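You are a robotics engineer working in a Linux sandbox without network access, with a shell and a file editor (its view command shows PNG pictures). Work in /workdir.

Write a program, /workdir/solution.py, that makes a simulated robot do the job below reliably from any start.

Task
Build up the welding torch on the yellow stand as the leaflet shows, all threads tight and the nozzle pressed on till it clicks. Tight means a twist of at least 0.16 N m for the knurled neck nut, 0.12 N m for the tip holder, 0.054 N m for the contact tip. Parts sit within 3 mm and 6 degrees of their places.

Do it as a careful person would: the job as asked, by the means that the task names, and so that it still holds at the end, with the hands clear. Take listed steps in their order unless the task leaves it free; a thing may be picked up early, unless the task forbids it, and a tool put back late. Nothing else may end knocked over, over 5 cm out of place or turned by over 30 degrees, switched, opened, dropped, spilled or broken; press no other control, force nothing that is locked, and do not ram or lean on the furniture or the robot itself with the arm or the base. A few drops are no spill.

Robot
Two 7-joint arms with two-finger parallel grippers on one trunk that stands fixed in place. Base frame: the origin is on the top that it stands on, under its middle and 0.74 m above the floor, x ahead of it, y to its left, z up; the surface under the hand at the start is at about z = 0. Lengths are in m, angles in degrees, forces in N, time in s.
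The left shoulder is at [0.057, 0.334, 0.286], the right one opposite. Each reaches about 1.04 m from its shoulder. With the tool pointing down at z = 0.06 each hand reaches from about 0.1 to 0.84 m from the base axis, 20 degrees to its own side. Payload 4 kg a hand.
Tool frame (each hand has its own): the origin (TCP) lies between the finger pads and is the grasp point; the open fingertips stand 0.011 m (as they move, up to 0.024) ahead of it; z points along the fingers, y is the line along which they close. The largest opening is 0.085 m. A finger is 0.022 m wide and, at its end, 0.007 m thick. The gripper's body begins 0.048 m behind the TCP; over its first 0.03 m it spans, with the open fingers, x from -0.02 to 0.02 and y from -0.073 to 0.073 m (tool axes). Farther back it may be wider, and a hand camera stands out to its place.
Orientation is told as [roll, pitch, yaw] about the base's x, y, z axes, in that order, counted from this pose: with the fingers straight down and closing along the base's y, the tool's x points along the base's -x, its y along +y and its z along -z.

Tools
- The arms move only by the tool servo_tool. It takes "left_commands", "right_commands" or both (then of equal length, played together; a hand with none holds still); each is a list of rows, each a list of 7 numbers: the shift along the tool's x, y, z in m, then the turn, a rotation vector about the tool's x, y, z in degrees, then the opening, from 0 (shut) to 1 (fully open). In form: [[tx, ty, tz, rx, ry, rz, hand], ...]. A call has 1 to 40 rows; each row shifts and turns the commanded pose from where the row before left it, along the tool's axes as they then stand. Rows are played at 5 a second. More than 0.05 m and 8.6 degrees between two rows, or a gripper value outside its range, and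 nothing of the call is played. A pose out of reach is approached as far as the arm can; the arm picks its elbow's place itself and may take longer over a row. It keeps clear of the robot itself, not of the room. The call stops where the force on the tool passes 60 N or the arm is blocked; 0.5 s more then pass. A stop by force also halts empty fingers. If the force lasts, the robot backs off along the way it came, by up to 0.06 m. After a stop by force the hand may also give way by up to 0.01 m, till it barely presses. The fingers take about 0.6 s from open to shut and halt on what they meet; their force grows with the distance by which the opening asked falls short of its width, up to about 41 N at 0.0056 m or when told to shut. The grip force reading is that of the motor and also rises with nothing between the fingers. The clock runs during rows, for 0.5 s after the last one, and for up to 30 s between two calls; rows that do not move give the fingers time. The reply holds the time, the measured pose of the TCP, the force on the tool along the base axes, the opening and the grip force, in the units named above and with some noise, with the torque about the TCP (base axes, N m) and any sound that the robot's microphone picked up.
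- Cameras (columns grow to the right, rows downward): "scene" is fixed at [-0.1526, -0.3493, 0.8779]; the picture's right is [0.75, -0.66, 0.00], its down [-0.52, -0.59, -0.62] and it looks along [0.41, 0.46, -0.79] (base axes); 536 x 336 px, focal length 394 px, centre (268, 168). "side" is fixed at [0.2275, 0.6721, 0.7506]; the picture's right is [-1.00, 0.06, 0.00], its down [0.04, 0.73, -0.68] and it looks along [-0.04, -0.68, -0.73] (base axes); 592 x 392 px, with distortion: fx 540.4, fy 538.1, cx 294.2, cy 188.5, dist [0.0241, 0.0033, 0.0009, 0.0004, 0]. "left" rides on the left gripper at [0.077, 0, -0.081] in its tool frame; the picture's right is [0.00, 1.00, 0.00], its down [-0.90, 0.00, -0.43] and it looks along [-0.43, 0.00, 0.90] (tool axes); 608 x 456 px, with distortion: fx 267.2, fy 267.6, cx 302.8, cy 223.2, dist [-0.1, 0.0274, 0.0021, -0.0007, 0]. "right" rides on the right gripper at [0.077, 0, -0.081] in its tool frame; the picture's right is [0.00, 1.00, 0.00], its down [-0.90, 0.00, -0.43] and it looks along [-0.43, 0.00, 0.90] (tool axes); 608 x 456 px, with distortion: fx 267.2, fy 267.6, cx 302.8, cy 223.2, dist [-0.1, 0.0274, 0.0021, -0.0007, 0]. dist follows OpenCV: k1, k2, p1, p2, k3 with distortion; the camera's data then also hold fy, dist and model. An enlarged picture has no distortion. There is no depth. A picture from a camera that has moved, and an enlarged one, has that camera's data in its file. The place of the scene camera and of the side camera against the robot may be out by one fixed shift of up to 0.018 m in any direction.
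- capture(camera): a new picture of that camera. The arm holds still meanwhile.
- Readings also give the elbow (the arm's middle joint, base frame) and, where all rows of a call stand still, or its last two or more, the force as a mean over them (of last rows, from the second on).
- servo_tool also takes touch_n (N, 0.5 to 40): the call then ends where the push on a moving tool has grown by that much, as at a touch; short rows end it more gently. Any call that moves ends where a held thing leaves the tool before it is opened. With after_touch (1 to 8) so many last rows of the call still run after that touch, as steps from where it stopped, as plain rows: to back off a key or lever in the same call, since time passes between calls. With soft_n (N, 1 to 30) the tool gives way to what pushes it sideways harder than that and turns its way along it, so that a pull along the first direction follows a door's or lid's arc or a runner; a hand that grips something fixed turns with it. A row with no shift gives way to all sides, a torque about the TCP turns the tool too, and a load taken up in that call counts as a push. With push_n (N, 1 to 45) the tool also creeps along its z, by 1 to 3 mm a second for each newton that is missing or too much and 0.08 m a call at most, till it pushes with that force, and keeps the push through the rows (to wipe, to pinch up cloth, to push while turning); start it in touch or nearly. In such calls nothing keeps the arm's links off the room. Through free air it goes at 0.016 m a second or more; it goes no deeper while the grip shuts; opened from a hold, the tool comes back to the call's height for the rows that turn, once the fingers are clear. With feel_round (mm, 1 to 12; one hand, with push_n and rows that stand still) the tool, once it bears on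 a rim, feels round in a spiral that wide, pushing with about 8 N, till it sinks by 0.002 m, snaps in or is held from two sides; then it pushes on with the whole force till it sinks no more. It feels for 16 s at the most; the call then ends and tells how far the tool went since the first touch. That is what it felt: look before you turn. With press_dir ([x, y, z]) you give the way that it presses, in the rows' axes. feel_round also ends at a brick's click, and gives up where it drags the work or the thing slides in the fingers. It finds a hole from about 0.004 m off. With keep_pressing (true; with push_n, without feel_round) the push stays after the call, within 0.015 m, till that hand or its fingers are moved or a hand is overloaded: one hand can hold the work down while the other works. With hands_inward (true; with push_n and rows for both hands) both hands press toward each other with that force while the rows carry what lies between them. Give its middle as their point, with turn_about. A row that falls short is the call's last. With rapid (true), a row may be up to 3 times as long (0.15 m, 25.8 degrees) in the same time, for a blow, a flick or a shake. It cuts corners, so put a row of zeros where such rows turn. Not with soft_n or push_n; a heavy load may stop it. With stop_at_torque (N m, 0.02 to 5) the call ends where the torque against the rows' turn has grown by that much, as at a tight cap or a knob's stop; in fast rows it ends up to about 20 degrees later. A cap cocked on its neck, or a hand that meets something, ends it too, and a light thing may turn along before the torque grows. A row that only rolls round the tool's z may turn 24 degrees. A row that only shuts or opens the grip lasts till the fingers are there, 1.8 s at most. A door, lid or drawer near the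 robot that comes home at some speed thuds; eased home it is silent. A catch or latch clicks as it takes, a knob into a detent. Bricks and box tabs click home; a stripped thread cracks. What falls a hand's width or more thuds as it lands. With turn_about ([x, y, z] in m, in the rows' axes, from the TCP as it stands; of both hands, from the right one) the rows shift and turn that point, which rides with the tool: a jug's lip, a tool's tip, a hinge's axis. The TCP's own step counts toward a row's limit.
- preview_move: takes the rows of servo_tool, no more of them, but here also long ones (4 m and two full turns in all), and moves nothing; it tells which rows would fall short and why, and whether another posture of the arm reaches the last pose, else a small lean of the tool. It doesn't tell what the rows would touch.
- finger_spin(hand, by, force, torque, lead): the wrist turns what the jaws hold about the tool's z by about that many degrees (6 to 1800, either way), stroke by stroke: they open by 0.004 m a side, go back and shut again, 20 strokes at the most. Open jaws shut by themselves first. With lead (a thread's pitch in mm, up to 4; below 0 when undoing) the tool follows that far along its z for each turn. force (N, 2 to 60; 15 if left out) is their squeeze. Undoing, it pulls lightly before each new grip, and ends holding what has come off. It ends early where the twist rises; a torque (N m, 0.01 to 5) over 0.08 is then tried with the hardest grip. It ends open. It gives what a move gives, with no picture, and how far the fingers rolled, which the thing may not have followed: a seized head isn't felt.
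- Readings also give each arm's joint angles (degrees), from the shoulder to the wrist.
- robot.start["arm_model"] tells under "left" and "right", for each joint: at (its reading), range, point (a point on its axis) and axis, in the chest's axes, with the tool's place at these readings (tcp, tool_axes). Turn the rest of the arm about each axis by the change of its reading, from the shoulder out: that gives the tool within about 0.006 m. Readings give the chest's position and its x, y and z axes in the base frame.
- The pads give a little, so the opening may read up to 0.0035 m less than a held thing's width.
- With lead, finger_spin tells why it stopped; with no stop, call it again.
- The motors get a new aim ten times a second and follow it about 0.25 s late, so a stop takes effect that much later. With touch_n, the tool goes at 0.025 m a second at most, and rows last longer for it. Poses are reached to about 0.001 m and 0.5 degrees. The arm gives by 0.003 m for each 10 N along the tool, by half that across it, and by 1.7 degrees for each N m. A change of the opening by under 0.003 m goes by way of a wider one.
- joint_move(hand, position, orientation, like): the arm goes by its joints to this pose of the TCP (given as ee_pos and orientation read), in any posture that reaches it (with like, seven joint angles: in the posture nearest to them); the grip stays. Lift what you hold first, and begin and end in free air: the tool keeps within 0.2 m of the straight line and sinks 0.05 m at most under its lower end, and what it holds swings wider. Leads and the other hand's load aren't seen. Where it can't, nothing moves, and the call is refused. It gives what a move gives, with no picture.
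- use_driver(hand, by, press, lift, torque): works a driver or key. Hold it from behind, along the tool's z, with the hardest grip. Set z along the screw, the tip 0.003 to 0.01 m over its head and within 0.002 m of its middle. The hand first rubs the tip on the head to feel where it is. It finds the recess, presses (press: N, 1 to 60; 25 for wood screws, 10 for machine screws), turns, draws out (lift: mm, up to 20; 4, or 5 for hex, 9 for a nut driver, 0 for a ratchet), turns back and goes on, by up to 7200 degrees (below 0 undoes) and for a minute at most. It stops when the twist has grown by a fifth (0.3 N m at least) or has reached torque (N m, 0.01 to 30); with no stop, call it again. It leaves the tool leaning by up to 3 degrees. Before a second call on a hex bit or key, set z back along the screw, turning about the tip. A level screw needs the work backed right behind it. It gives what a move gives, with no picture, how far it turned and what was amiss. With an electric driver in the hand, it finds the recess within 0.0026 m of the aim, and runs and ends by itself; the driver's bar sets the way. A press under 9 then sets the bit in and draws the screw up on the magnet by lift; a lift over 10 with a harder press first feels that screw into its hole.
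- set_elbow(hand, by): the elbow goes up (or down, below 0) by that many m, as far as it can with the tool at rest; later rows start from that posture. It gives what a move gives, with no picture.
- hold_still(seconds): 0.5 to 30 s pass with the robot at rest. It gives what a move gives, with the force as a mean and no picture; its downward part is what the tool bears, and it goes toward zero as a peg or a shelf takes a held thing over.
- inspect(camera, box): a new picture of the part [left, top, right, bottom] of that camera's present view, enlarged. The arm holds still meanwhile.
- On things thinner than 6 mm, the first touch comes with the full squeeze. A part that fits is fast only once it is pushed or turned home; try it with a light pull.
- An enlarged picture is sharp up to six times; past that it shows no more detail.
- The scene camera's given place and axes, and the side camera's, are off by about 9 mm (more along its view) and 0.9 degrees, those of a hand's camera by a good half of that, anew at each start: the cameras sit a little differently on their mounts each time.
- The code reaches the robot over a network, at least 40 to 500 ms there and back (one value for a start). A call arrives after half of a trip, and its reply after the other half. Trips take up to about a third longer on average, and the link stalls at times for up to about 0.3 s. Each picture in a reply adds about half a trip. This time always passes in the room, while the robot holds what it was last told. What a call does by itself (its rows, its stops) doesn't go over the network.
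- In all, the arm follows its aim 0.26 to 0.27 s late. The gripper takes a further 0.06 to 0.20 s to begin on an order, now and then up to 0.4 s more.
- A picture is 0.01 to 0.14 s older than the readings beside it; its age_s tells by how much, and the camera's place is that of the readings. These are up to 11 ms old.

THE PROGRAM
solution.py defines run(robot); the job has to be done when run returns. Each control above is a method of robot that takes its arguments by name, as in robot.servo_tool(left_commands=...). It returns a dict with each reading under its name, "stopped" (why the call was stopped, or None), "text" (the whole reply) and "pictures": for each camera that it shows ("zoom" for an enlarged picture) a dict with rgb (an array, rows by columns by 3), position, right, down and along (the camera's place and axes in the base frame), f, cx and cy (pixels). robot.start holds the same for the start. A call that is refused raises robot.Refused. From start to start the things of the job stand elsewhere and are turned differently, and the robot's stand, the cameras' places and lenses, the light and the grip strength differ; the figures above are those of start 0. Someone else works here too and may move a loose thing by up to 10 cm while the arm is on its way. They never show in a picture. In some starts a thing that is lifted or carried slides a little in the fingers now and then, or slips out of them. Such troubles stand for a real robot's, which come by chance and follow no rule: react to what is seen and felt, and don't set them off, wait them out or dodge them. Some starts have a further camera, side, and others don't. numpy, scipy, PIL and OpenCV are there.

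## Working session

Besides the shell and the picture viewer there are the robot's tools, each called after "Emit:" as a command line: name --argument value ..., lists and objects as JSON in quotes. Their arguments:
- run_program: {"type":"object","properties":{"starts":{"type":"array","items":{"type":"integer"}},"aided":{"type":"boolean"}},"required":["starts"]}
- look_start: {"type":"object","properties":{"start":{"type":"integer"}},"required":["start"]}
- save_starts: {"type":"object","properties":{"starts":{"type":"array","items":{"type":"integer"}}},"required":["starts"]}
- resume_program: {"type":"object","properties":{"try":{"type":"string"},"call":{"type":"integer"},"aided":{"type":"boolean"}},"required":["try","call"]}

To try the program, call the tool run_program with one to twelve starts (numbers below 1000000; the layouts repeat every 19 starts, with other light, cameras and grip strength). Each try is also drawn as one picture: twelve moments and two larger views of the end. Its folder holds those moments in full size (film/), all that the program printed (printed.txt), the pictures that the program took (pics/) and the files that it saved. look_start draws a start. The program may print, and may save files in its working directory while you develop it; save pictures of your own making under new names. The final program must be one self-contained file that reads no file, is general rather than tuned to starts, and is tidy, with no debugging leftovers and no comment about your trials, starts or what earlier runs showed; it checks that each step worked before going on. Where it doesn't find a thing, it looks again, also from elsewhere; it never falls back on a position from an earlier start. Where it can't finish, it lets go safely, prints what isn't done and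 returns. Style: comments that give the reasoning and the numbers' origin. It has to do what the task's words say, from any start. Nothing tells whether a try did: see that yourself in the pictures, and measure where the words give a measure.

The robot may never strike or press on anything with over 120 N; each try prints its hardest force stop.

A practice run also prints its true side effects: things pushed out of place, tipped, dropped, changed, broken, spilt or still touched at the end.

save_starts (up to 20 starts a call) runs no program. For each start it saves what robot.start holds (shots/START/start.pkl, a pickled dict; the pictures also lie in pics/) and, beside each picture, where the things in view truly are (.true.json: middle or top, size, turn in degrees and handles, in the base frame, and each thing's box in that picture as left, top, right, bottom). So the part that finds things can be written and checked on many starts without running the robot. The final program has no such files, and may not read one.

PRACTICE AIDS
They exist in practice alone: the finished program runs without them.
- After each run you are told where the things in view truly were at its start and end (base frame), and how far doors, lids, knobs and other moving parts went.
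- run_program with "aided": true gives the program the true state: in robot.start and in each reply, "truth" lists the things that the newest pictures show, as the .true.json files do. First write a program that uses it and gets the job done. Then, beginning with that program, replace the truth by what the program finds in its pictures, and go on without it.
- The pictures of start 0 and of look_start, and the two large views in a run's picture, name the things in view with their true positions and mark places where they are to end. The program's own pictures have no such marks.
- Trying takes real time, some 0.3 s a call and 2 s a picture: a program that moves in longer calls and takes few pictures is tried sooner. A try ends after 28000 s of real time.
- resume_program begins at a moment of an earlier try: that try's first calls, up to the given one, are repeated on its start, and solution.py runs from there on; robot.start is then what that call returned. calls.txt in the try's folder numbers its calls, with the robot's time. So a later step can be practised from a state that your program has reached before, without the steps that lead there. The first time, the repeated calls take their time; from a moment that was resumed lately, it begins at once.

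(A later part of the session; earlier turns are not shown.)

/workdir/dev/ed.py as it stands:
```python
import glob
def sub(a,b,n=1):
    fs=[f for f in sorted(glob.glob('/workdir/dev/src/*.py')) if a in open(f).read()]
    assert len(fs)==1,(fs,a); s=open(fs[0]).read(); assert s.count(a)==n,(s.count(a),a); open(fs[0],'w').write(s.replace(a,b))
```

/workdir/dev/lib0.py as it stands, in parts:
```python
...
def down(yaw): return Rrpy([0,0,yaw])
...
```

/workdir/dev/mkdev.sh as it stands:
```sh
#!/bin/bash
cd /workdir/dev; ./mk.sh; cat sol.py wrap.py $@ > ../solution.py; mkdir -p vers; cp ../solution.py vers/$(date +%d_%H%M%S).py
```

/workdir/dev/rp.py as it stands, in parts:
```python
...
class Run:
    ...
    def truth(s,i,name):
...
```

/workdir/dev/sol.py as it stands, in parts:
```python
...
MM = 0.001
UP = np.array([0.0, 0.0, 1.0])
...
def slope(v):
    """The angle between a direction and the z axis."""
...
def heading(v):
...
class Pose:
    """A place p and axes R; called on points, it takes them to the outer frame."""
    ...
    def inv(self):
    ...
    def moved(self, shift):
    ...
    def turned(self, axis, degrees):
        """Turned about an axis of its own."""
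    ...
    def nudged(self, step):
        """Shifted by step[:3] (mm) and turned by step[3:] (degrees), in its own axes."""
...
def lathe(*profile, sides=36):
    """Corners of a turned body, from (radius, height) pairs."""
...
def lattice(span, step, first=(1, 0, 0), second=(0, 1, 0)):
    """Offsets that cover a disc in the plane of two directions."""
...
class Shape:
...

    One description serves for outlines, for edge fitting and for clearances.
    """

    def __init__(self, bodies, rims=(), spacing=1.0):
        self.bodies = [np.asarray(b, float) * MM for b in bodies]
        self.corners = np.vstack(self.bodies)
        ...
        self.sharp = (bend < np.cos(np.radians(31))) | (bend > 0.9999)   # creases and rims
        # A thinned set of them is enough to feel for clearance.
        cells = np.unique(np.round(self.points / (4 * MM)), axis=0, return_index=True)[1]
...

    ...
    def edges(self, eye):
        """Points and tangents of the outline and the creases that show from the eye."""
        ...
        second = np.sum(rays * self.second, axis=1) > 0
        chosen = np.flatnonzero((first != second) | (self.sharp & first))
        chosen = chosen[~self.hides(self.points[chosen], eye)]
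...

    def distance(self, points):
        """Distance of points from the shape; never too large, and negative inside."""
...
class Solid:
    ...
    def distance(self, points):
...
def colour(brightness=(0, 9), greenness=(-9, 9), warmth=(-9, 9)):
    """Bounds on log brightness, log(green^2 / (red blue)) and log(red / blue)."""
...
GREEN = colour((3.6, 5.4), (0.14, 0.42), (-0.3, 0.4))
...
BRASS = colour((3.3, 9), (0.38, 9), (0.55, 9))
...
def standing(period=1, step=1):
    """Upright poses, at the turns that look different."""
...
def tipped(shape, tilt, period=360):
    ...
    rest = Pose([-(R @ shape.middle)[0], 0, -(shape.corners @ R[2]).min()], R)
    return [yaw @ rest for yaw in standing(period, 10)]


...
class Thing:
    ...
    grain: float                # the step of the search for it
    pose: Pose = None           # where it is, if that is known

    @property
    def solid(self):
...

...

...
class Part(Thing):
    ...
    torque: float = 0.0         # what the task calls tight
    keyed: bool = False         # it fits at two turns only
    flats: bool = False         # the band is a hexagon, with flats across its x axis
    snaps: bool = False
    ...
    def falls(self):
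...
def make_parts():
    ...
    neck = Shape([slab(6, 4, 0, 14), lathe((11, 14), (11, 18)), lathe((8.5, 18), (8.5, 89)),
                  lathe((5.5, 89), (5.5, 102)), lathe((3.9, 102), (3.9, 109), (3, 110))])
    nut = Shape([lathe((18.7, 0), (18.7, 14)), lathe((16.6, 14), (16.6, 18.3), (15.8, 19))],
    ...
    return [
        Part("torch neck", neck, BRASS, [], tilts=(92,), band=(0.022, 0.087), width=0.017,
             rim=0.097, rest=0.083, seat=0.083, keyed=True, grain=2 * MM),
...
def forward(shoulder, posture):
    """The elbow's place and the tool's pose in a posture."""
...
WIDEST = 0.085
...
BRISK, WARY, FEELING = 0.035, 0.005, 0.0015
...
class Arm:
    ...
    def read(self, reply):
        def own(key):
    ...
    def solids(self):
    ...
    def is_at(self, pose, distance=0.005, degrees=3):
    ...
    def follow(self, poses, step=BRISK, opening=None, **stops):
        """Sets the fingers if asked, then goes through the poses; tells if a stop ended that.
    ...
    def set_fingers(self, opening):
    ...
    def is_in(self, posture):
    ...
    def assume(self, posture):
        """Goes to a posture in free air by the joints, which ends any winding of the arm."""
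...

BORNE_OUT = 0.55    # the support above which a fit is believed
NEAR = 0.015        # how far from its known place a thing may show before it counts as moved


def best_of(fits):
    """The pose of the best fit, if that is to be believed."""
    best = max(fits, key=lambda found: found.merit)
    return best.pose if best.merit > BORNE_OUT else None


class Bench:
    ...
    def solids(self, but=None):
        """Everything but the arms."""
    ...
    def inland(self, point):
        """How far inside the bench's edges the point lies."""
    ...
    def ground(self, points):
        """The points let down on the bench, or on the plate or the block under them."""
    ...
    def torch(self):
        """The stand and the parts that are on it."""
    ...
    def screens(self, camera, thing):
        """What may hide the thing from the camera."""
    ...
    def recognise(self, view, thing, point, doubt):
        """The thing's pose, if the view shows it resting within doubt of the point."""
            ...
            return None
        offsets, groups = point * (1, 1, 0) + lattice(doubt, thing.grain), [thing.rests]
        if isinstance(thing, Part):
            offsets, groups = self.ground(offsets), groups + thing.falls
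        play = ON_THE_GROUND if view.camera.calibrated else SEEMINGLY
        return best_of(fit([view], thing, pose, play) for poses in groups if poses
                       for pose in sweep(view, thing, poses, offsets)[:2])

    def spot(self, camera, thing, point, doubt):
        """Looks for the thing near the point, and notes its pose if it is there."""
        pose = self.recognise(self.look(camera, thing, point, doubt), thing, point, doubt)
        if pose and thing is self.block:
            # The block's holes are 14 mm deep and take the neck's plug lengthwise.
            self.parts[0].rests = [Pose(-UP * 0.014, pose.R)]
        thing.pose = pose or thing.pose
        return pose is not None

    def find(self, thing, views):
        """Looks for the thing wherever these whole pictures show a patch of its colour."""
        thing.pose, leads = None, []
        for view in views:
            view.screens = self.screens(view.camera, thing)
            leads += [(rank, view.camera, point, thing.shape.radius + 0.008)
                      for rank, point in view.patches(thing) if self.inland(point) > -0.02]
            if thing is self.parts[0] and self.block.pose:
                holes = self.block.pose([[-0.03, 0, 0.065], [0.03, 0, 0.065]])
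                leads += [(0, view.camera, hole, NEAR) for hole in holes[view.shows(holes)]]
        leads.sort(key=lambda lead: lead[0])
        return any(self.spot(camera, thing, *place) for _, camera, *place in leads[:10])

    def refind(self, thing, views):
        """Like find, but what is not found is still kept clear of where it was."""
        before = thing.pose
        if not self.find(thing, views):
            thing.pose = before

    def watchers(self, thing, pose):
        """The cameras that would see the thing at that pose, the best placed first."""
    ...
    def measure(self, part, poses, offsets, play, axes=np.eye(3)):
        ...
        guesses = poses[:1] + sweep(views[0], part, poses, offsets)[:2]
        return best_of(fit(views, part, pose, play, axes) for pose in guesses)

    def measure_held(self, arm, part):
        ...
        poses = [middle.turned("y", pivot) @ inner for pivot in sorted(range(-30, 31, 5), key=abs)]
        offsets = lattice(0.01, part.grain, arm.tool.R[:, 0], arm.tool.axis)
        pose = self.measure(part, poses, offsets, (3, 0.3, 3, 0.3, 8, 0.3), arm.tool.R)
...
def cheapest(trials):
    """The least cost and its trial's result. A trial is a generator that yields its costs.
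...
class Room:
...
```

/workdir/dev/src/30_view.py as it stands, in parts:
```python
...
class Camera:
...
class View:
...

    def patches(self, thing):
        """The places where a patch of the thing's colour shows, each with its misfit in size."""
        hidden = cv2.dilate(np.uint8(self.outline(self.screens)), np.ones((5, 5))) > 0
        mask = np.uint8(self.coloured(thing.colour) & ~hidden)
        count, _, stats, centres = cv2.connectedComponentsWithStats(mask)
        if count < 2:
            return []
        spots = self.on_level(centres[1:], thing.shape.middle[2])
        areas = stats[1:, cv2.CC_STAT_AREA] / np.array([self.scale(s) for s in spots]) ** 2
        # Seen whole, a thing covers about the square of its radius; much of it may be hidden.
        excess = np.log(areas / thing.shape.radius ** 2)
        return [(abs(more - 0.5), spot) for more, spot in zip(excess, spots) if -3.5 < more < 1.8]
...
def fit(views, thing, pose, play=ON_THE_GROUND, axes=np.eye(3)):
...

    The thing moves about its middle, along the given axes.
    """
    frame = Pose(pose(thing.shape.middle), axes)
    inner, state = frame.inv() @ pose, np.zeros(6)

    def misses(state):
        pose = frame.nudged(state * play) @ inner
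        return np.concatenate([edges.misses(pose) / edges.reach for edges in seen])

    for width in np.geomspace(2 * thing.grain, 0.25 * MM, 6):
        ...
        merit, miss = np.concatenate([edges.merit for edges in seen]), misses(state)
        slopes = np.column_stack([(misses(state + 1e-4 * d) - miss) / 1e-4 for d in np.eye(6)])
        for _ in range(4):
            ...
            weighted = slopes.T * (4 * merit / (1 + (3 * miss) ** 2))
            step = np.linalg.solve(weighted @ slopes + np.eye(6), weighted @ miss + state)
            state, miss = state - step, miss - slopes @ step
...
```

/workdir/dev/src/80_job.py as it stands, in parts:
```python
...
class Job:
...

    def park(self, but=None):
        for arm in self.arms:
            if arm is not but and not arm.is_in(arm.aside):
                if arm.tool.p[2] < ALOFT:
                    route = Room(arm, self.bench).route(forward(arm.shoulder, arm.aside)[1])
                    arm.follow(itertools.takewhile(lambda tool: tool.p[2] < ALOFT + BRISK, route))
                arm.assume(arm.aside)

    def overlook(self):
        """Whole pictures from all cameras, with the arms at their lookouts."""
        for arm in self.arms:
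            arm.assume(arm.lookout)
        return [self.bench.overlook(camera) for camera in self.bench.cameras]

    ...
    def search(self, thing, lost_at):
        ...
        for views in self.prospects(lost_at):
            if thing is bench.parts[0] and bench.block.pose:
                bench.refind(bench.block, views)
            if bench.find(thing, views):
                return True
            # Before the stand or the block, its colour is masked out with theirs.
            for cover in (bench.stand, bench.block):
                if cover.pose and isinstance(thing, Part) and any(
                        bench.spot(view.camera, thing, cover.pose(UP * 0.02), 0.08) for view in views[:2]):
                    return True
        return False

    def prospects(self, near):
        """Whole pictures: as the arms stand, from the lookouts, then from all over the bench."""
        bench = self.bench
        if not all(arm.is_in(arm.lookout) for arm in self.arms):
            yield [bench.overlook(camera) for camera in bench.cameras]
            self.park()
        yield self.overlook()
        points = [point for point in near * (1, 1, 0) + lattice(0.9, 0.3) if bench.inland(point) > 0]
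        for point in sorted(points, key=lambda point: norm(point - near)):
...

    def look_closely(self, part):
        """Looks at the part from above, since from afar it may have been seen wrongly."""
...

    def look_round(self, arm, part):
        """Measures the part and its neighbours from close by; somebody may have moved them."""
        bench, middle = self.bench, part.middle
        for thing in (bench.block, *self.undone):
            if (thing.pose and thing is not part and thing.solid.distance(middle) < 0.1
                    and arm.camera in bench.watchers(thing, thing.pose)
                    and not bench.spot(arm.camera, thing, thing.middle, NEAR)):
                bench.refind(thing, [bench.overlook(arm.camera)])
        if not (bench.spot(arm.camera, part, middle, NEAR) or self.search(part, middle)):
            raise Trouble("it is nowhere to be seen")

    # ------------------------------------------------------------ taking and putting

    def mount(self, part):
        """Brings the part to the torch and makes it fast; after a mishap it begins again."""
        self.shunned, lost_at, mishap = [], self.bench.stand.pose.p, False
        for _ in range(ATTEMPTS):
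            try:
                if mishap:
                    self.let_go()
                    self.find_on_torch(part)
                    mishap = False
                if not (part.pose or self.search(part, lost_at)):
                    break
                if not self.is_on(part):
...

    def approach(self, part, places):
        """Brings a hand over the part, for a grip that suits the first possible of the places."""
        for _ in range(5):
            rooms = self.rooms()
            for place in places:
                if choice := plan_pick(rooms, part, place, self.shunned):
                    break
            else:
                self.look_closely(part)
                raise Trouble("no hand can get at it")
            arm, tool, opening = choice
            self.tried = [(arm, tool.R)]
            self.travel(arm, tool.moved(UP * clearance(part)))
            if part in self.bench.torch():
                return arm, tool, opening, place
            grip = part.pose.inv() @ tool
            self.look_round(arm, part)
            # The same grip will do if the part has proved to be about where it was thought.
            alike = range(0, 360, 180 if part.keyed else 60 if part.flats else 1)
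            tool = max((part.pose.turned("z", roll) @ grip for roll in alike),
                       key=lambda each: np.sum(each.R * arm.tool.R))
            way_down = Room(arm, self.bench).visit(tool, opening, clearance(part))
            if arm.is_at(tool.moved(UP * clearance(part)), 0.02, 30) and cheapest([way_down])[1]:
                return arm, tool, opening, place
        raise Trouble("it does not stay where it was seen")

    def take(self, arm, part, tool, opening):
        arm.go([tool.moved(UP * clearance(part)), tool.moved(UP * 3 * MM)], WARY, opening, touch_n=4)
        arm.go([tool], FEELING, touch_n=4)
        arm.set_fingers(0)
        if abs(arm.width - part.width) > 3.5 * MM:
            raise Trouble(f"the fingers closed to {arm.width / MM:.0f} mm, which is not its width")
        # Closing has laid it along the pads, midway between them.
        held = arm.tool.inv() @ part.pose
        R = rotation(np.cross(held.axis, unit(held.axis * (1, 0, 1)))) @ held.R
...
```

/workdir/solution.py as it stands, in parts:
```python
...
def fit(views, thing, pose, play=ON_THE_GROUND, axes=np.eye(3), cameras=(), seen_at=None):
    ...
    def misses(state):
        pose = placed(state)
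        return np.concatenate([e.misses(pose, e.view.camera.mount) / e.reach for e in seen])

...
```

View /workdir/dev/m.png

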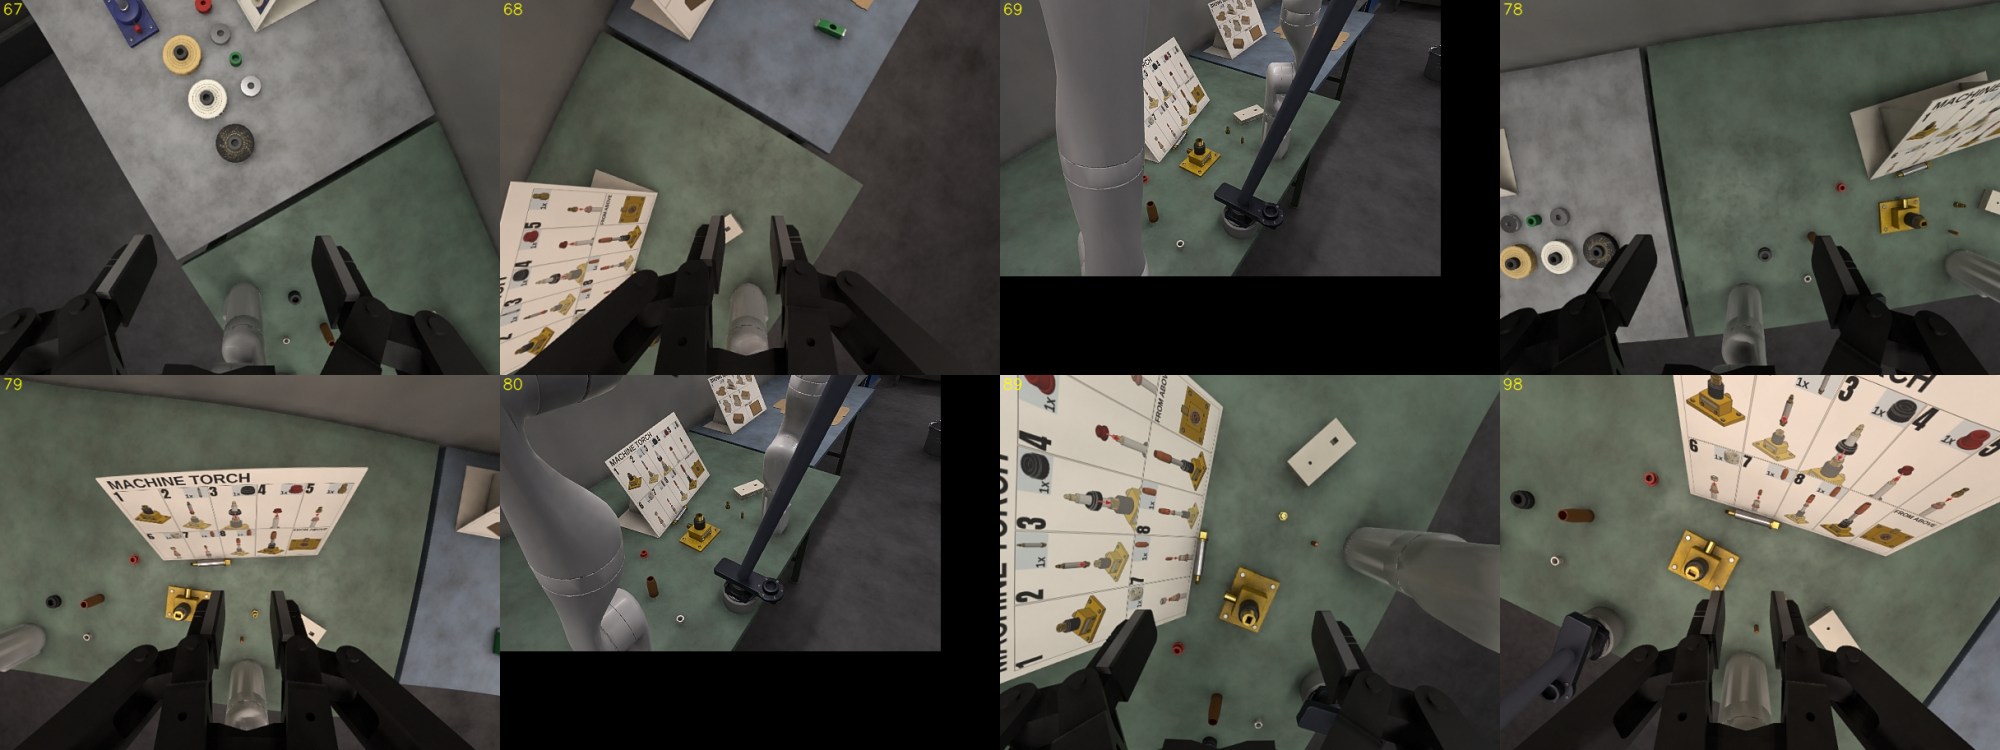

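```bash
cd /workdir/dev; export OMP_NUM_THREADS=1 OPENBLAS_NUM_THREADS=1; cat > v11.py <<'EOF'
from v10 import *
R=Run('019_start5'); calib(R); nk=R.parts['neck']; ims=[];lab=[]
for i in (433,434,435,607,608,245,246,247):
    if R.L[i][0]!='inspect': continue
    v=R.view(i); t=R.truth(i,'neck'); c=np.array(t['centre'])
    if not v.inside(v.pixels(c),10): continue
    v.screens=[s for a in R.arms.values() for s in a.solids[:2]]
    ps=sweep(v,nk,nk.falls[0],c*(1,1,0)+lattice(0.03,nk.grain))
    fs=[fit([v],nk,p) for p in ps[:6]]
    print(i,t['yaw'],[(round(heading(f.pose.axis)),round(f.support,2),round(norm(f.pose(nk.shape.middle)-c)*1e3)) for f in fs])
    ims.append(overlay(v,Edges(v,nk.shape,fs[0].pose))); lab.append(i)
mont(ims,3,labels=lab)
EOF
python3 v11.py | sed 's/np.float64//g'; grep -E "^ #(433|434|245|246) " ../runs/019_start5/printed.txt | cut -c1-160
```

```text
0 [ 0.4401 -0.1099  0.    ] 0.13 miss 0.249 0.2s left [ 0.2  2.2 11.9] [-0.04  0.27 -0.05] right [-0.2  1.3  0.1] [-0.28  0.13  0.22]
433 -149.0 [(120, (0.41), 4), (-59, (0.3), 5), (111, (0.22), 17), (129, (0.28), 0), (-68, (0.25), 8), (-52, (0.21), 8)]
607 -149.0 [(120, (0.79), 4), (-59, (0.5), 14), (114, (0.46), 8), (-68, (0.45), 9), (129, (0.4), 9), (-52, (0.37), 12)]
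608 -149.0 [(120, (0.75), 4), (128, (0.38), 13), (-61, (0.48), 11), (-69, (0.41), 4), (111, (0.39), 10), (-50, (0.23), 13)]
245 -70.0 [(19, (0.31), 5), (-160, (0.61), 1), (10, (0.22), 21), (30, (0.2), 25), (-170, (0.24), 12), (-149, (0.3), 9)]
 #245 t394 reco neck le NO s0.44 sh0.80 c0.09 alt0.15 [0.2472 0.0001 0.0097] tilt92.0 err [ 7.2  1.1 -0.3] T92 0.2s
 #433 t692 reco neck le NO s0.41 sh1.00 c0.16 alt0.00 [ 0.5171 -0.2842  0.0097] tilt92.0 err [-0.9 -2.2 -0.3] T92 0.2s
```

View /workdir/dev/m.png

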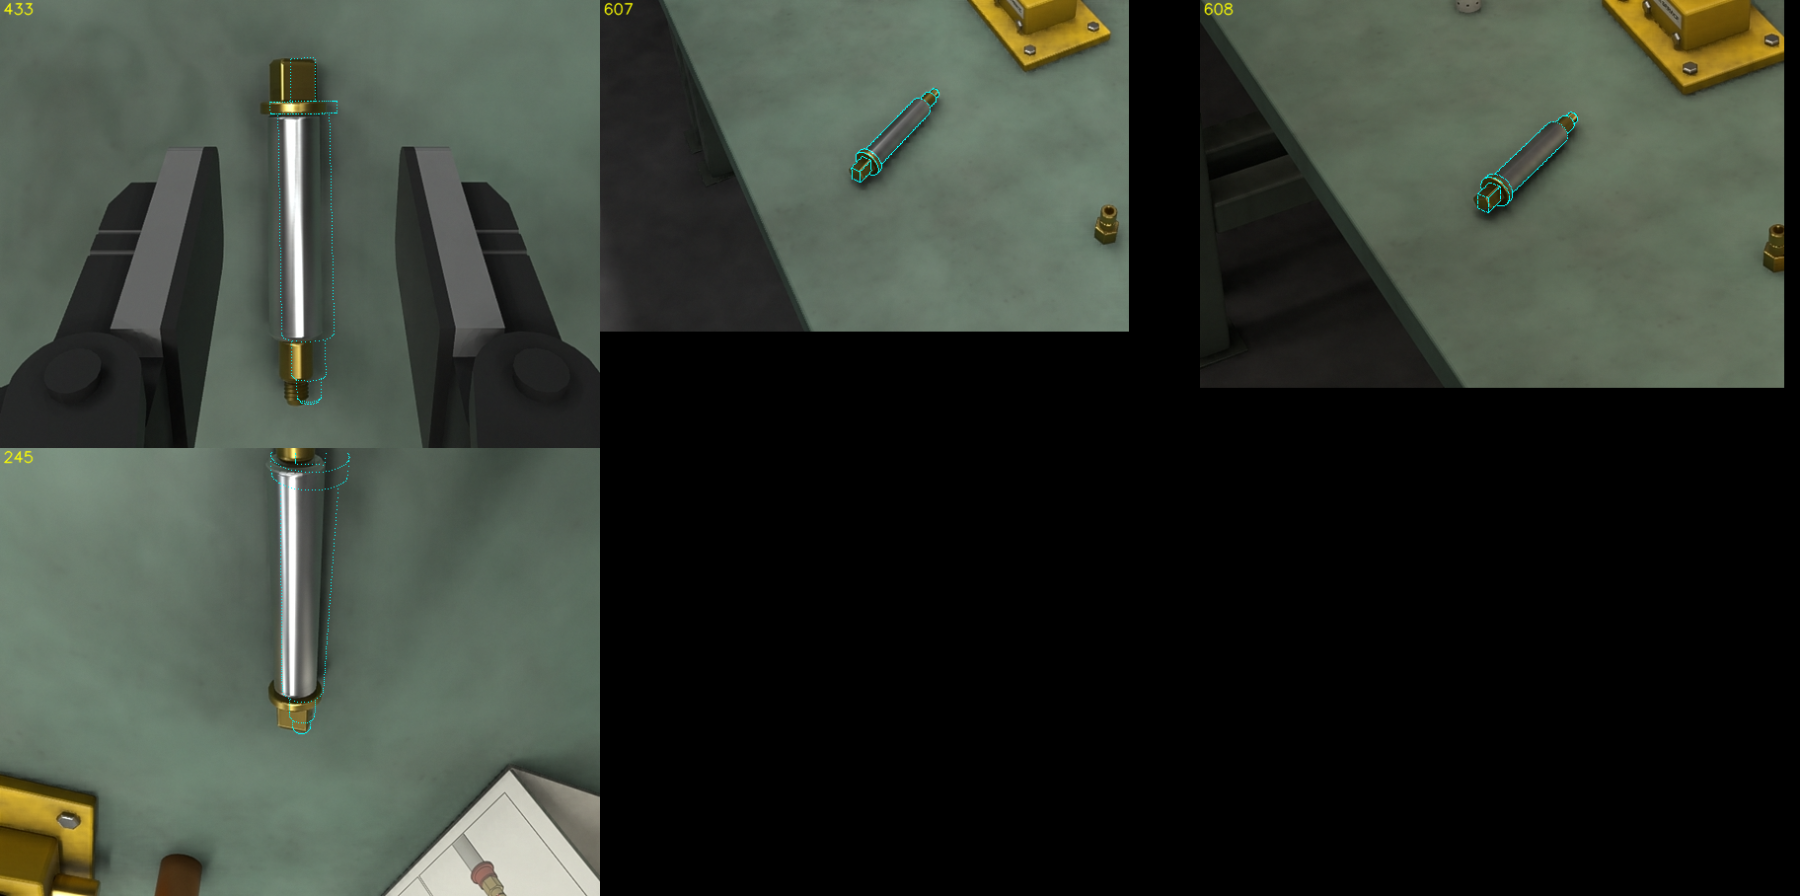

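```bash
cd /workdir/dev; export OMP_NUM_THREADS=1 OPENBLAS_NUM_THREADS=1; cat >> rp.py <<'EOF'
    def place_all(s,i):
        for th in (s.bench.leaflet,s.bench.block,*s.bench.parts):
            t=s.truth(i,th.name.split()[-1]); th.pose=None
            if t and t['tilt']<20: th.pose=Pose([*t['centre'][:2],t['foot_top_z'][0]]).turned('z',t['yaw'])
EOF
cat > v12.py <<'EOF'
from v10 import *
R=Run('019_start12'); calib(R); nk=R.parts['neck']; ims=[]; R.place_all(80)
for i in (78,79,80,89):
    v=R.view(i); v.screens=R.bench.screens(v.camera,nk); c=v.pixels(np.array([0.364,-0.186,0.01])).astype(int)
    h=v.outline(v.screens); m=v.rgb.copy(); m[h]//=3; m[~v.coloured(GREEN)&~h]=(255,0,255); m[v.coloured(BRASS)]=(0,255,255)
    print(i,[(round(a,1),b.round(3)) for a,b in v.patches(nk)])
    ims+=[cv2.resize(x[c[1]-45:c[1]+45,c[0]-50:c[0]+50],None,fx=4,fy=4,interpolation=0) for x in (v.rgb,m)]
mont(ims,4)
EOF
python3 v12.py
```

```text
0 [ 0.24 -0.14  0.  ] -89.95 miss 0.292 0.2s left [ 8.9 -4.9 -1.1] [-0.01 -0.16 -0.32] right [ 0.3 -0.2 -5.2] [ 0.88  0.2  -0.43]
78 []
79 [(np.float64(3.9), array([ 0.377, -0.234,  0.055]))]
80 []
89 [(np.float64(3.6), array([ 0.366, -0.237,  0.055]))]
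```

View /workdir/dev/m.png

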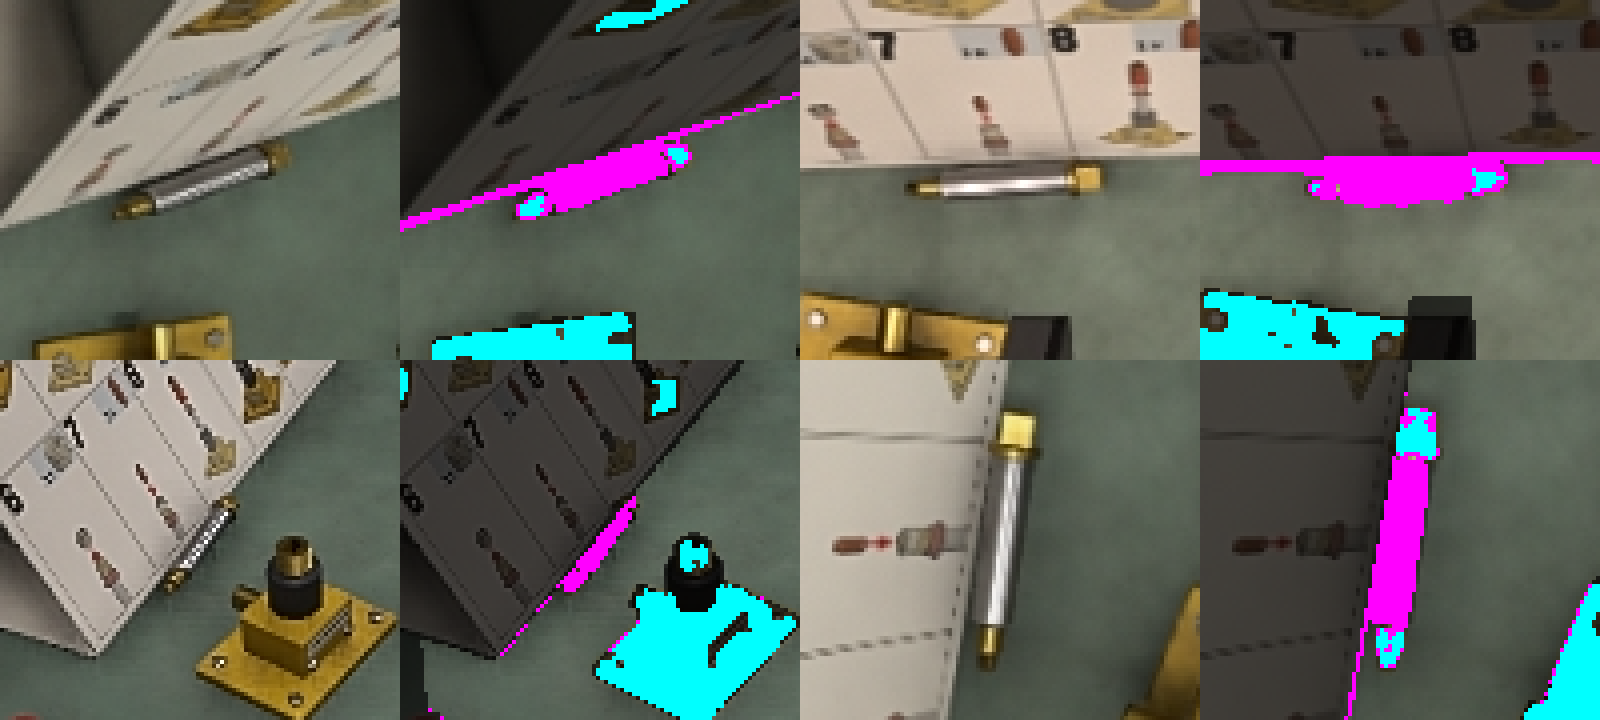

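```bash
cd /workdir/dev; export OMP_NUM_THREADS=1 OPENBLAS_NUM_THREADS=1; cat > e3.py <<'EOF'
from ed import sub
sub('''    One description serves for outlines, for edge fitting and for clearances.
    """

    def __init__(self, bodies, rims=(), spacing=1.0):
''','''    One description serves for outlines, for edge fitting and for clearances. Between the two
    heights of chrome it mirrors its surroundings, and shows no outline.
    """

    def __init__(self, bodies, rims=(), spacing=1.0, chrome=(0, 0)):
''')
sub('''        # A thinned set of them''','''        self.matt = (self.points[:, 2] <= chrome[0] * MM) | (self.points[:, 2] >= chrome[1] * MM)
        # A thinned set of them''')
sub("np.flatnonzero((first != second) | (self.sharp & first))","np.flatnonzero(((first != second) | (self.sharp & first)) & self.matt)")
sub("lathe((3.9, 102), (3.9, 109), (3, 110))])","lathe((3.9, 102), (3.9, 109), (3, 110))],\n                 chrome=(18.1, 88.9))")
sub('''    return [yaw @ rest for yaw in standing(period, 10)]
''','''    return [yaw @ rest for yaw in standing(period, 10 if shape.radius < 0.03 else 5)]
''')
sub('''    pose: Pose = None           # where it is, if that is known
''','''    pose: Pose = None           # where it is, if that is known
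    keyed: bool = False         # it is round but for a small plug, which fits at two turns only
''')
sub('''    keyed: bool = False         # it fits at two turns only
''','')
sub('neck, BRASS, [], tilts','neck, BRASS, standing(), tilts')
# spin dof
sub('''    The thing moves about its middle, along the given axes.
    """
    frame = Pose(pose(thing.shape.middle), axes)
    inner, state = frame.inv() @ pose, np.zeros(6)

    def misses(state):
        pose = frame.nudged(state * play) @ inner
        return np.concatenate([edges.misses(pose) / edges.reach for edges in seen])
''','''    The thing moves about its middle, along the given axes; a keyed one also spins on its own.
    """
    frame = Pose(pose(thing.shape.middle), axes)
    inner, state, ways = frame.inv() @ pose, np.zeros(7), np.eye(7)

    def placed(state):
        return frame.nudged(state[:6] * play) @ inner.turned("z", 10 * thing.keyed * state[6])

    def misses(state):
        pose = placed(state)
        return np.concatenate([edges.misses(pose) / edges.reach for edges in seen])
''')
sub("for d in np.eye(6)])","for d in ways])"); sub("weighted @ slopes + np.eye(6)","weighted @ slopes + ways")
sub('''        pose = frame.nudged(state * play) @ inner
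    area''','''        pose = placed(state)
    area''')
sub('''def best_of(fits):
    """The pose of the best fit, if that is to be believed."""
    best = max(fits, key=lambda found: found.merit)
    return best.pose if best.merit > BORNE_OUT else None
''','''def best_fit(views, thing, guesses, *play):
    """The best of the fits that these guesses lead to."""
    def best(poses):
        return max((fit(views, thing, pose, *play) for pose in poses), key=lambda found: found.merit)

    found = best(guesses)
    return best(found.pose @ spin for spin in standing(180, 20)) if thing.keyed else found
''')
sub('''        offsets, groups = point * (1, 1, 0) + lattice(doubt, thing.grain), [thing.rests]
        if isinstance(thing, Part):
            offsets, groups = self.ground(offsets), groups + thing.falls
        play = ON_THE_GROUND if view.camera.calibrated else SEEMINGLY
        return best_of(fit([view], thing, pose, play) for poses in groups if poses
                       for pose in sweep(view, thing, poses, offsets)[:2])
''','''        offsets, groups = point * (1, 1, 0) + lattice(doubt, thing.grain), [thing.rests]
        if isinstance(thing, Part):
            offsets, groups = self.ground(offsets), groups + thing.falls
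        guesses = [pose for poses in groups for pose in sweep(view, thing, poses, offsets)[:3]]
        slots = self.slots(point, doubt) if thing.keyed else []
        found = best_fit([view], thing, guesses, ON_THE_GROUND if view.camera.calibrated else SEEMINGLY)
        # A neck that stands at a slot stands in it, which one view can hardly tell by itself.
        for slot in slots:
            sunk = fit([view], thing, sweep(view, thing, [slot], lattice(NEAR, thing.grain))[0])
            if sunk.merit > max(BORNE_OUT, found.merit - 0.15):
                return Pose(sunk.pose.p, slot.R)
        return found.pose if found.merit > BORNE_OUT else None

    def slots(self, point, doubt):
        """Where the neck can be in the block: either end may have the slot, 14 mm deep."""
        poses = [self.block.pose @ Pose((x, 0, 0.01)) for x in (-0.03, 0.03) if self.block.pose]
        return [pose for pose in poses if norm((pose.p - point)[:2]) < doubt + NEAR]
''')
sub('''        if pose and thing is self.block:
            # The block's holes are 14 mm deep and take the neck's plug lengthwise.
            self.parts[0].rests = [Pose(-UP * 0.014, pose.R)]
''','')
sub('''            if thing is self.parts[0] and self.block.pose:
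                holes = self.block.pose([[-0.03, 0, 0.065], [0.03, 0, 0.065]])
                leads += [(0, view.camera, hole, NEAR) for hole in holes[view.shows(holes)]]
        leads.sort(key=lambda lead: lead[0])
        return any(self.spot(camera, thing, *place) for _, camera, *place in leads[:10])
''','''            if thing.keyed and self.block.pose and view.shows(self.block.pose([UP * 0.03])).all():
                leads.append((0, view.camera, self.block.pose(UP * 0.065), 0.02))
        # Near cameras come first, and none looks twice at the same place.
        leads.sort(key=lambda lead: lead[0] + 3 * norm(lead[1].told().p - lead[2]))
        tried = []
        for _, camera, point, doubt in leads:
            if len(tried) < 10 and not any(camera is c and norm(point - p) < doubt / 2 for c, p in tried):
                tried.append((camera, point))
                if self.spot(camera, thing, point, doubt):
                    return True
        return False
''')
sub('''        """Looks for the thing wherever these whole pictures show a patch of its colour."""
        thing.pose, leads = None, []
        for view in views:
            view.screens = self.screens(view.camera, thing)
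            leads += [(rank, view.camera, point, thing.shape.radius + 0.008)
                      for rank, point in view.patches(thing) if self.inland(point) > -0.02]
''','''        """Looks for the thing where these whole pictures show its colour, or anything strange."""
        thing.pose, leads = None, []
        for view in views:
            view.screens = self.screens(view.camera, thing)
            known = cv2.dilate(np.uint8(view.outline(view.screens)), np.ones((5, 5))) > 0
            for mask, cost in ((view.coloured(thing.colour), 0), (~view.coloured(GREEN), 3)):
                leads += [(cost + misfit, view.camera, point, thing.shape.radius + 0.008)
                          for misfit, point in view.patches(mask & ~known, thing.shape)
                          if cost + misfit < 5.5 and self.inland(point) > -0.02]
''')
sub('''    def patches(self, thing):
        """The places where a patch of the thing's colour shows, each with its misfit in size."""
        hidden = cv2.dilate(np.uint8(self.outline(self.screens)), np.ones((5, 5))) > 0
        mask = np.uint8(self.coloured(thing.colour) & ~hidden)
        count, _, stats, centres = cv2.connectedComponentsWithStats(mask)
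        if count < 2:
            return []
        spots = self.on_level(centres[1:], thing.shape.middle[2])
''','''    def patches(self, mask, shape):
        """The places of the patches in the mask that could be the shape, with their misfit in size."""
        count, _, stats, centres = cv2.connectedComponentsWithStats(np.uint8(mask))
        if count < 2:
            return []
        spots = self.on_level(centres[1:], shape.middle[2])
''')
sub("np.log(areas / thing.shape.radius ** 2)","np.log(areas / shape.radius ** 2)")
sub('''        return best_of(fit(views, part, pose, play, axes) for pose in guesses)
''','''        found = best_fit(views, part, guesses, play, axes)
        return found.pose if found.merit > EXPECTED else None
''')
sub('''BORNE_OUT = 0.55    # the support above which a fit is believed
''','''BORNE_OUT = 0.55    # the merit above which a fit is believed
EXPECTED = 0.45     # the same where the part is expected, and two pictures have to agree
''')
sub("lattice(0.01, part.grain, arm.tool.R[:, 0], arm.tool.axis)","lattice(0.014, part.grain, arm.tool.R[:, 0], arm.tool.axis)")
# search
sub('''            if thing is bench.parts[0] and bench.block.pose:
                bench.refind(bench.block, views)
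            if bench.find(thing, views):
                return True
            # Before the stand or the block, its colour is masked out with theirs.
            for cover in (bench.stand, bench.block):
                if cover.pose and isinstance(thing, Part) and any(
                        bench.spot(view.camera, thing, cover.pose(UP * 0.02), 0.08) for view in views[:2]):
                    return True
''','''            if thing is not bench.block and len(views) > 1:
                bench.refind(bench.block, views)
            if bench.find(thing, views):
                return True
            # On the stand or the block, a part is masked out with them.
            for cover, view in itertools.product((bench.stand, bench.block), views[:2]):
                if (isinstance(thing, Part) and cover.pose and view.camera in bench.watchers(cover, cover.pose)
                        and bench.spot(view.camera, thing, cover.pose(UP * 0.02), 0.08)):
                    return True
''')
sub('''        """Whole pictures: as the arms stand, from the lookouts, then from all over the bench."""
        bench = self.bench
        if not all(arm.is_in(arm.lookout) for arm in self.arms):
            yield [bench.overlook(camera) for camera in bench.cameras]
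            self.park()
        yield self.overlook()
''','''        """Whole pictures: from the lookouts, then from all over the bench."""
        bench = self.bench
        yield self.overlook()
''')
sub('''    def park(self, but=None):
        for arm in self.arms:
            if arm is not but and not arm.is_in(arm.aside):
                if arm.tool.p[2] < ALOFT:
                    route = Room(arm, self.bench).route(forward(arm.shoulder, arm.aside)[1])
                    arm.follow(itertools.takewhile(lambda tool: tool.p[2] < ALOFT + BRISK, route))
                arm.assume(arm.aside)

    def overlook(self):
        """Whole pictures from all cameras, with the arms at their lookouts."""
        for arm in self.arms:
            arm.assume(arm.lookout)
''','''    def draw_in(self, arm, posture):
        if arm.tool.p[2] < ALOFT - 0.01:
            route = Room(arm, self.bench).route(forward(arm.shoulder, posture)[1])
            arm.follow(itertools.takewhile(lambda tool: tool.p[2] < ALOFT + BRISK, route))
        if not arm.is_in(posture):
            arm.assume(posture)
        if arm.opening < WIDEST and not arm.load:   # open fingers hide the least from the camera
            arm.set_fingers(WIDEST)

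    def park(self, but=None):
        for arm in self.arms:
            if arm is not but:
                self.draw_in(arm, arm.aside)

    def overlook(self):
        """Whole pictures from all cameras, with the arms at their lookouts."""
        for arm in sorted(self.arms, key=lambda arm: arm.is_in(arm.aside)):
            self.draw_in(arm, arm.lookout)
''')
s=open('src/80_job.py').read()
a=s.index('    def look_closely(self, part):'); b=s.index('    # ------------------------------------------------------------ taking and putting')
s=s[:a]+'''    def look_round(self, arm, part):
        """Measures the part's neighbours, then the part; tells if that was seen in its place."""
        bench = self.bench
        for thing in (bench.block, *self.undone):
            if (thing.pose and thing is not part and thing.solid.distance(part.middle) < 0.1
                    and arm.camera in bench.watchers(thing, thing.pose)
                    and not bench.spot(arm.camera, thing, thing.middle, NEAR)):
                bench.refind(thing, [bench.overlook(arm.camera)])
        return bench.spot(arm.camera, part, part.middle, NEAR)

    def look_again(self, part):
        """Finds the part anew, first from above its place; tells if it was still about there."""
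        middle = part.middle
        for arm in sorted(self.arms, key=lambda arm: arm.is_in(arm.aside)):
            if tool := Room(arm, self.bench).viewpoint(middle, 0.28, heading(arm.shoulder - middle), 10):
                self.travel(arm, tool)
                if self.look_round(arm, part) or self.bench.find(part, [self.bench.overlook(arm.camera)]):
                    break
        else:
            if not self.search(part, middle):
                raise Trouble("it is nowhere to be seen")
        return norm(part.middle - middle) < NEAR

'''+s[b:]
s=s.replace('''                if self.look_round(arm, part) or self.bench.find(part, [self.bench.overlook(arm.camera)]):''','''                if self.look_round(arm, part) or self.bench.refind(part, [self.bench.overlook(arm.camera)]):''')
a=s.index('    def approach(self, part, places):'); b=s.index('    def take(')
s=s[:a]+'''    def approach(self, part, places):
        """Brings a hand over the part, for a grip that suits the first possible of the places."""
        sure = part in self.bench.torch()
        for _ in range(5):
            rooms = self.rooms()
            for place in places:
                if choice := plan_pick(rooms, part, place, self.shunned):
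                    break
            if not choice and sure:
                raise Trouble("no hand can get at it")
            if choice:
                arm, tool, opening = choice
                self.tried, grip = [(arm, tool.R)], part.pose.inv() @ tool
                self.travel(arm, tool.moved(UP * clearance(part)))
                # A last look from there, since somebody may have moved it meanwhile.
                if part not in self.bench.torch() and self.look_round(arm, part):
                    if tool := self.same_grip(arm, part, grip, opening):
                        return arm, tool, opening, place
                    continue
                if sure:
                    return arm, tool, opening, place
            sure = self.look_again(part)
        raise Trouble("it does not stay where it was seen")

    def same_grip(self, arm, part, grip, opening):
        """The tool's pose for that grip, if the hand is still over it and has a free way down."""
        alike = range(0, 360, 180 if part.keyed else 60 if part.flats else 1)
        tool = max((part.pose.turned("z", roll) @ grip for roll in alike),
                   key=lambda each: np.sum(each.R * arm.tool.R))
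        if arm.is_at(tool.moved(UP * clearance(part)), 0.02, 30):
            return cheapest([Room(arm, self.bench).visit(tool, opening, clearance(part))])[1]
        return None

'''+s[b:]
open('src/80_job.py','w').write(s)
sub('''        before = thing.pose
        if not self.find(thing, views):
            thing.pose = before
''','''        before, found = thing.pose, self.find(thing, views)
        thing.pose = thing.pose or before
        return found
''')
EOF
python3 e3.py; ./mkdev.sh; cat > v11.py <<'EOF'
from v10 import *
for name,ids in (('019_start5',(46,56,142,175,191,227,230,245,282,285,429,433,607,608,619)),('019_start12',(44,54))):
  R=Run(name); calib(R); nk=R.parts['neck']; ims=[];lab=[]
  for i in ids:
    if R.L[i][0]!='inspect': continue
    R.place_all(i); v=R.view(i); t=R.truth(i,'neck'); c=np.array(t['centre'])
    v.screens=[s for s in R.bench.screens(v.camera,nk) if v.outline([s]).any()]
    t0=time.time(); P=R.bench.recognise(v,nk,c+(0.01,0.02,0),0.064)
    if P: f=fit([v],nk,P); print(i,v.camera.name,t['yaw'],t['tilt'],(P(nk.shape.middle)-c)*1e3,f'{f.support:.2f} c{f.tint:.2f} tilt {slope(P.axis):.0f} yaw {heading(P.R[:,0]):.0f} roll {heading(P.R[2])%180:.0f} {time.time()-t0:.1f}s')
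    else: print(i,'NONE')
EOF
python3 v11.py
```

```text
0 [ 0.4401 -0.1099  0.    ] 0.13 miss 0.249 0.2s left [ 0.2  2.2 11.9] [-0.04  0.27 -0.05] right [-0.2  1.3  0.1] [-0.28  0.13  0.22]
46 left 10.0 0 [0.6752 0.0786 0.    ] 0.73 c0.23 tilt 0 yaw 10 roll 0 1.8s
56 right 10.0 0 [0.638 0.425 0.   ] 0.73 c0.31 tilt 0 yaw 10 roll 0 1.8s
142 left -15.0 0 [ 0.9048 -1.1133  0.    ] 0.74 c0.22 tilt 0 yaw -12 roll 0 1.8s
175 right -15.0 0 [ 0.5618 -0.2472  0.    ] 0.73 c0.29 tilt 0 yaw 53 roll 0 2.0s
191 right -15.0 0 [ 0.6632 -0.3419  0.    ] 0.72 c0.28 tilt 0 yaw 8 roll 0 1.9s
227 left -50.0 92 [-0.2457 -0.7906 -0.298 ] 0.76 c0.20 tilt 92 yaw -50 roll 96 1.9s
230 NONE
245 NONE
282 left -70.0 92 [ 0.2044 -0.9413 -0.298 ] 0.78 c0.26 tilt 92 yaw -70 roll 105 2.0s
285 left -70.0 92 [ 0.303  -0.2521 -0.298 ] 0.68 c0.24 tilt 92 yaw -69 roll 115 1.9s
429 right -149.0 92 [-1.101  -1.2546 -0.298 ] 0.76 c0.24 tilt 92 yaw -150 roll 113 2.0s
433 NONE
607 scene -149.0 92 [ 2.9928 -2.4758 -0.298 ] 0.76 c0.27 tilt 92 yaw -149 roll 111 1.7s
608 side -149.0 92 [ 3.4781 -2.5855 -0.298 ] 0.75 c0.31 tilt 92 yaw -149 roll 112 1.7s
619 left -149.0 92 [ 0.0752  0.111  -0.298 ] 0.80 c0.20 tilt 92 yaw -149 roll 127 1.7s
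0 [ 0.24 -0.14  0.  ] -89.95 miss 0.292 0.3s left [ 8.9 -4.9 -1.1] [-0.01 -0.16 -0.32] right [ 0.3 -0.2 -5.2] [ 0.88  0.2  -0.43]
44 right -115.0 0 [ 0.3535 -1.2672  0.    ] 0.76 c0.23 tilt 0 yaw -115 roll 0 1.9s
54 right -115.0 0 [-0.6065 -0.705   0.    ] 0.78 c0.24 tilt 0 yaw -115 roll 0 1.8s
```

```bash
cd /workdir/dev; export OMP_NUM_THREADS=1 OPENBLAS_NUM_THREADS=1; cat > v11.py <<'EOF'
from v10 import *
R=Run('019_start5'); calib(R); nk=R.parts['neck']; ims=[];lab=[]
for i in (230,245,433):
    R.place_all(i); v=R.view(i); t=R.truth(i,'neck'); c=np.array(t['centre'])
    v.screens=[s for s in R.bench.screens(v.camera,nk) if v.outline([s]).any()]
    ps=sweep(v,nk,nk.falls[0],c*(1,1,0)+lattice(0.03,nk.grain))
    fs=[fit([v],nk,p) for p in ps[:5]]
    print(i,t['yaw'],[(round(heading(f.pose.axis)),round(float(f.support),2),round(norm(f.pose(nk.shape.middle)-c)*1e3)) for f in fs])
    f=best_fit([v],nk,ps[:3]); print(f.support,f.tint,f.share,(f.pose(nk.shape.middle)-c)*1e3,heading(f.pose.R[2])%180)
    im=overlay(v,Edges(v,nk.shape,f.pose),4)
    for z in (0.01,0.098):
        q=(v.pixels(f.pose(UP*z))*4).astype(int); q=np.clip(q,230,v.size*4-230); ims.append(im[q[1]-230:q[1]+230,q[0]-230:q[0]+230])
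mont(ims[::2]+ims[1::2],3)
EOF
python3 v11.py
```

```text
0 [ 0.4401 -0.1099  0.    ] 0.13 miss 0.249 0.2s left [ 0.2  2.2 11.9] [-0.04  0.27 -0.05] right [-0.2  1.3  0.1] [-0.28  0.13  0.22]
230 -50.0 [(-140, 0.54, 0), (39, 0.31, 6), (-70, 0.38, 22), (-68, 0.37, 23), (66, 0.31, 21)]
0.6630910124430806 0.2822700296735905 1.0 [-0.1672 -0.0646 -0.298 ] 91.5349086463899
245 -70.0 [(-53, 0.16, 31), (29, 0.21, 29), (25, 0.24, 26), (-158, 0.26, 13), (5, 0.25, 26)]
0.2679294767500985 0.07692307692307693 1.0 [22.8271  9.2355 -0.298 ] 91.86380610554606
433 -149.0 [(119, 0.64, 1), (47, 0.04, 30), (124, 0.48, 4), (116, 0.45, 3), (-60, 0.26, 3)]
0.6860952393726271 0.23820919915946767 1.0 [ 0.1032  0.1272 -0.298 ] 126.44745738157214
```

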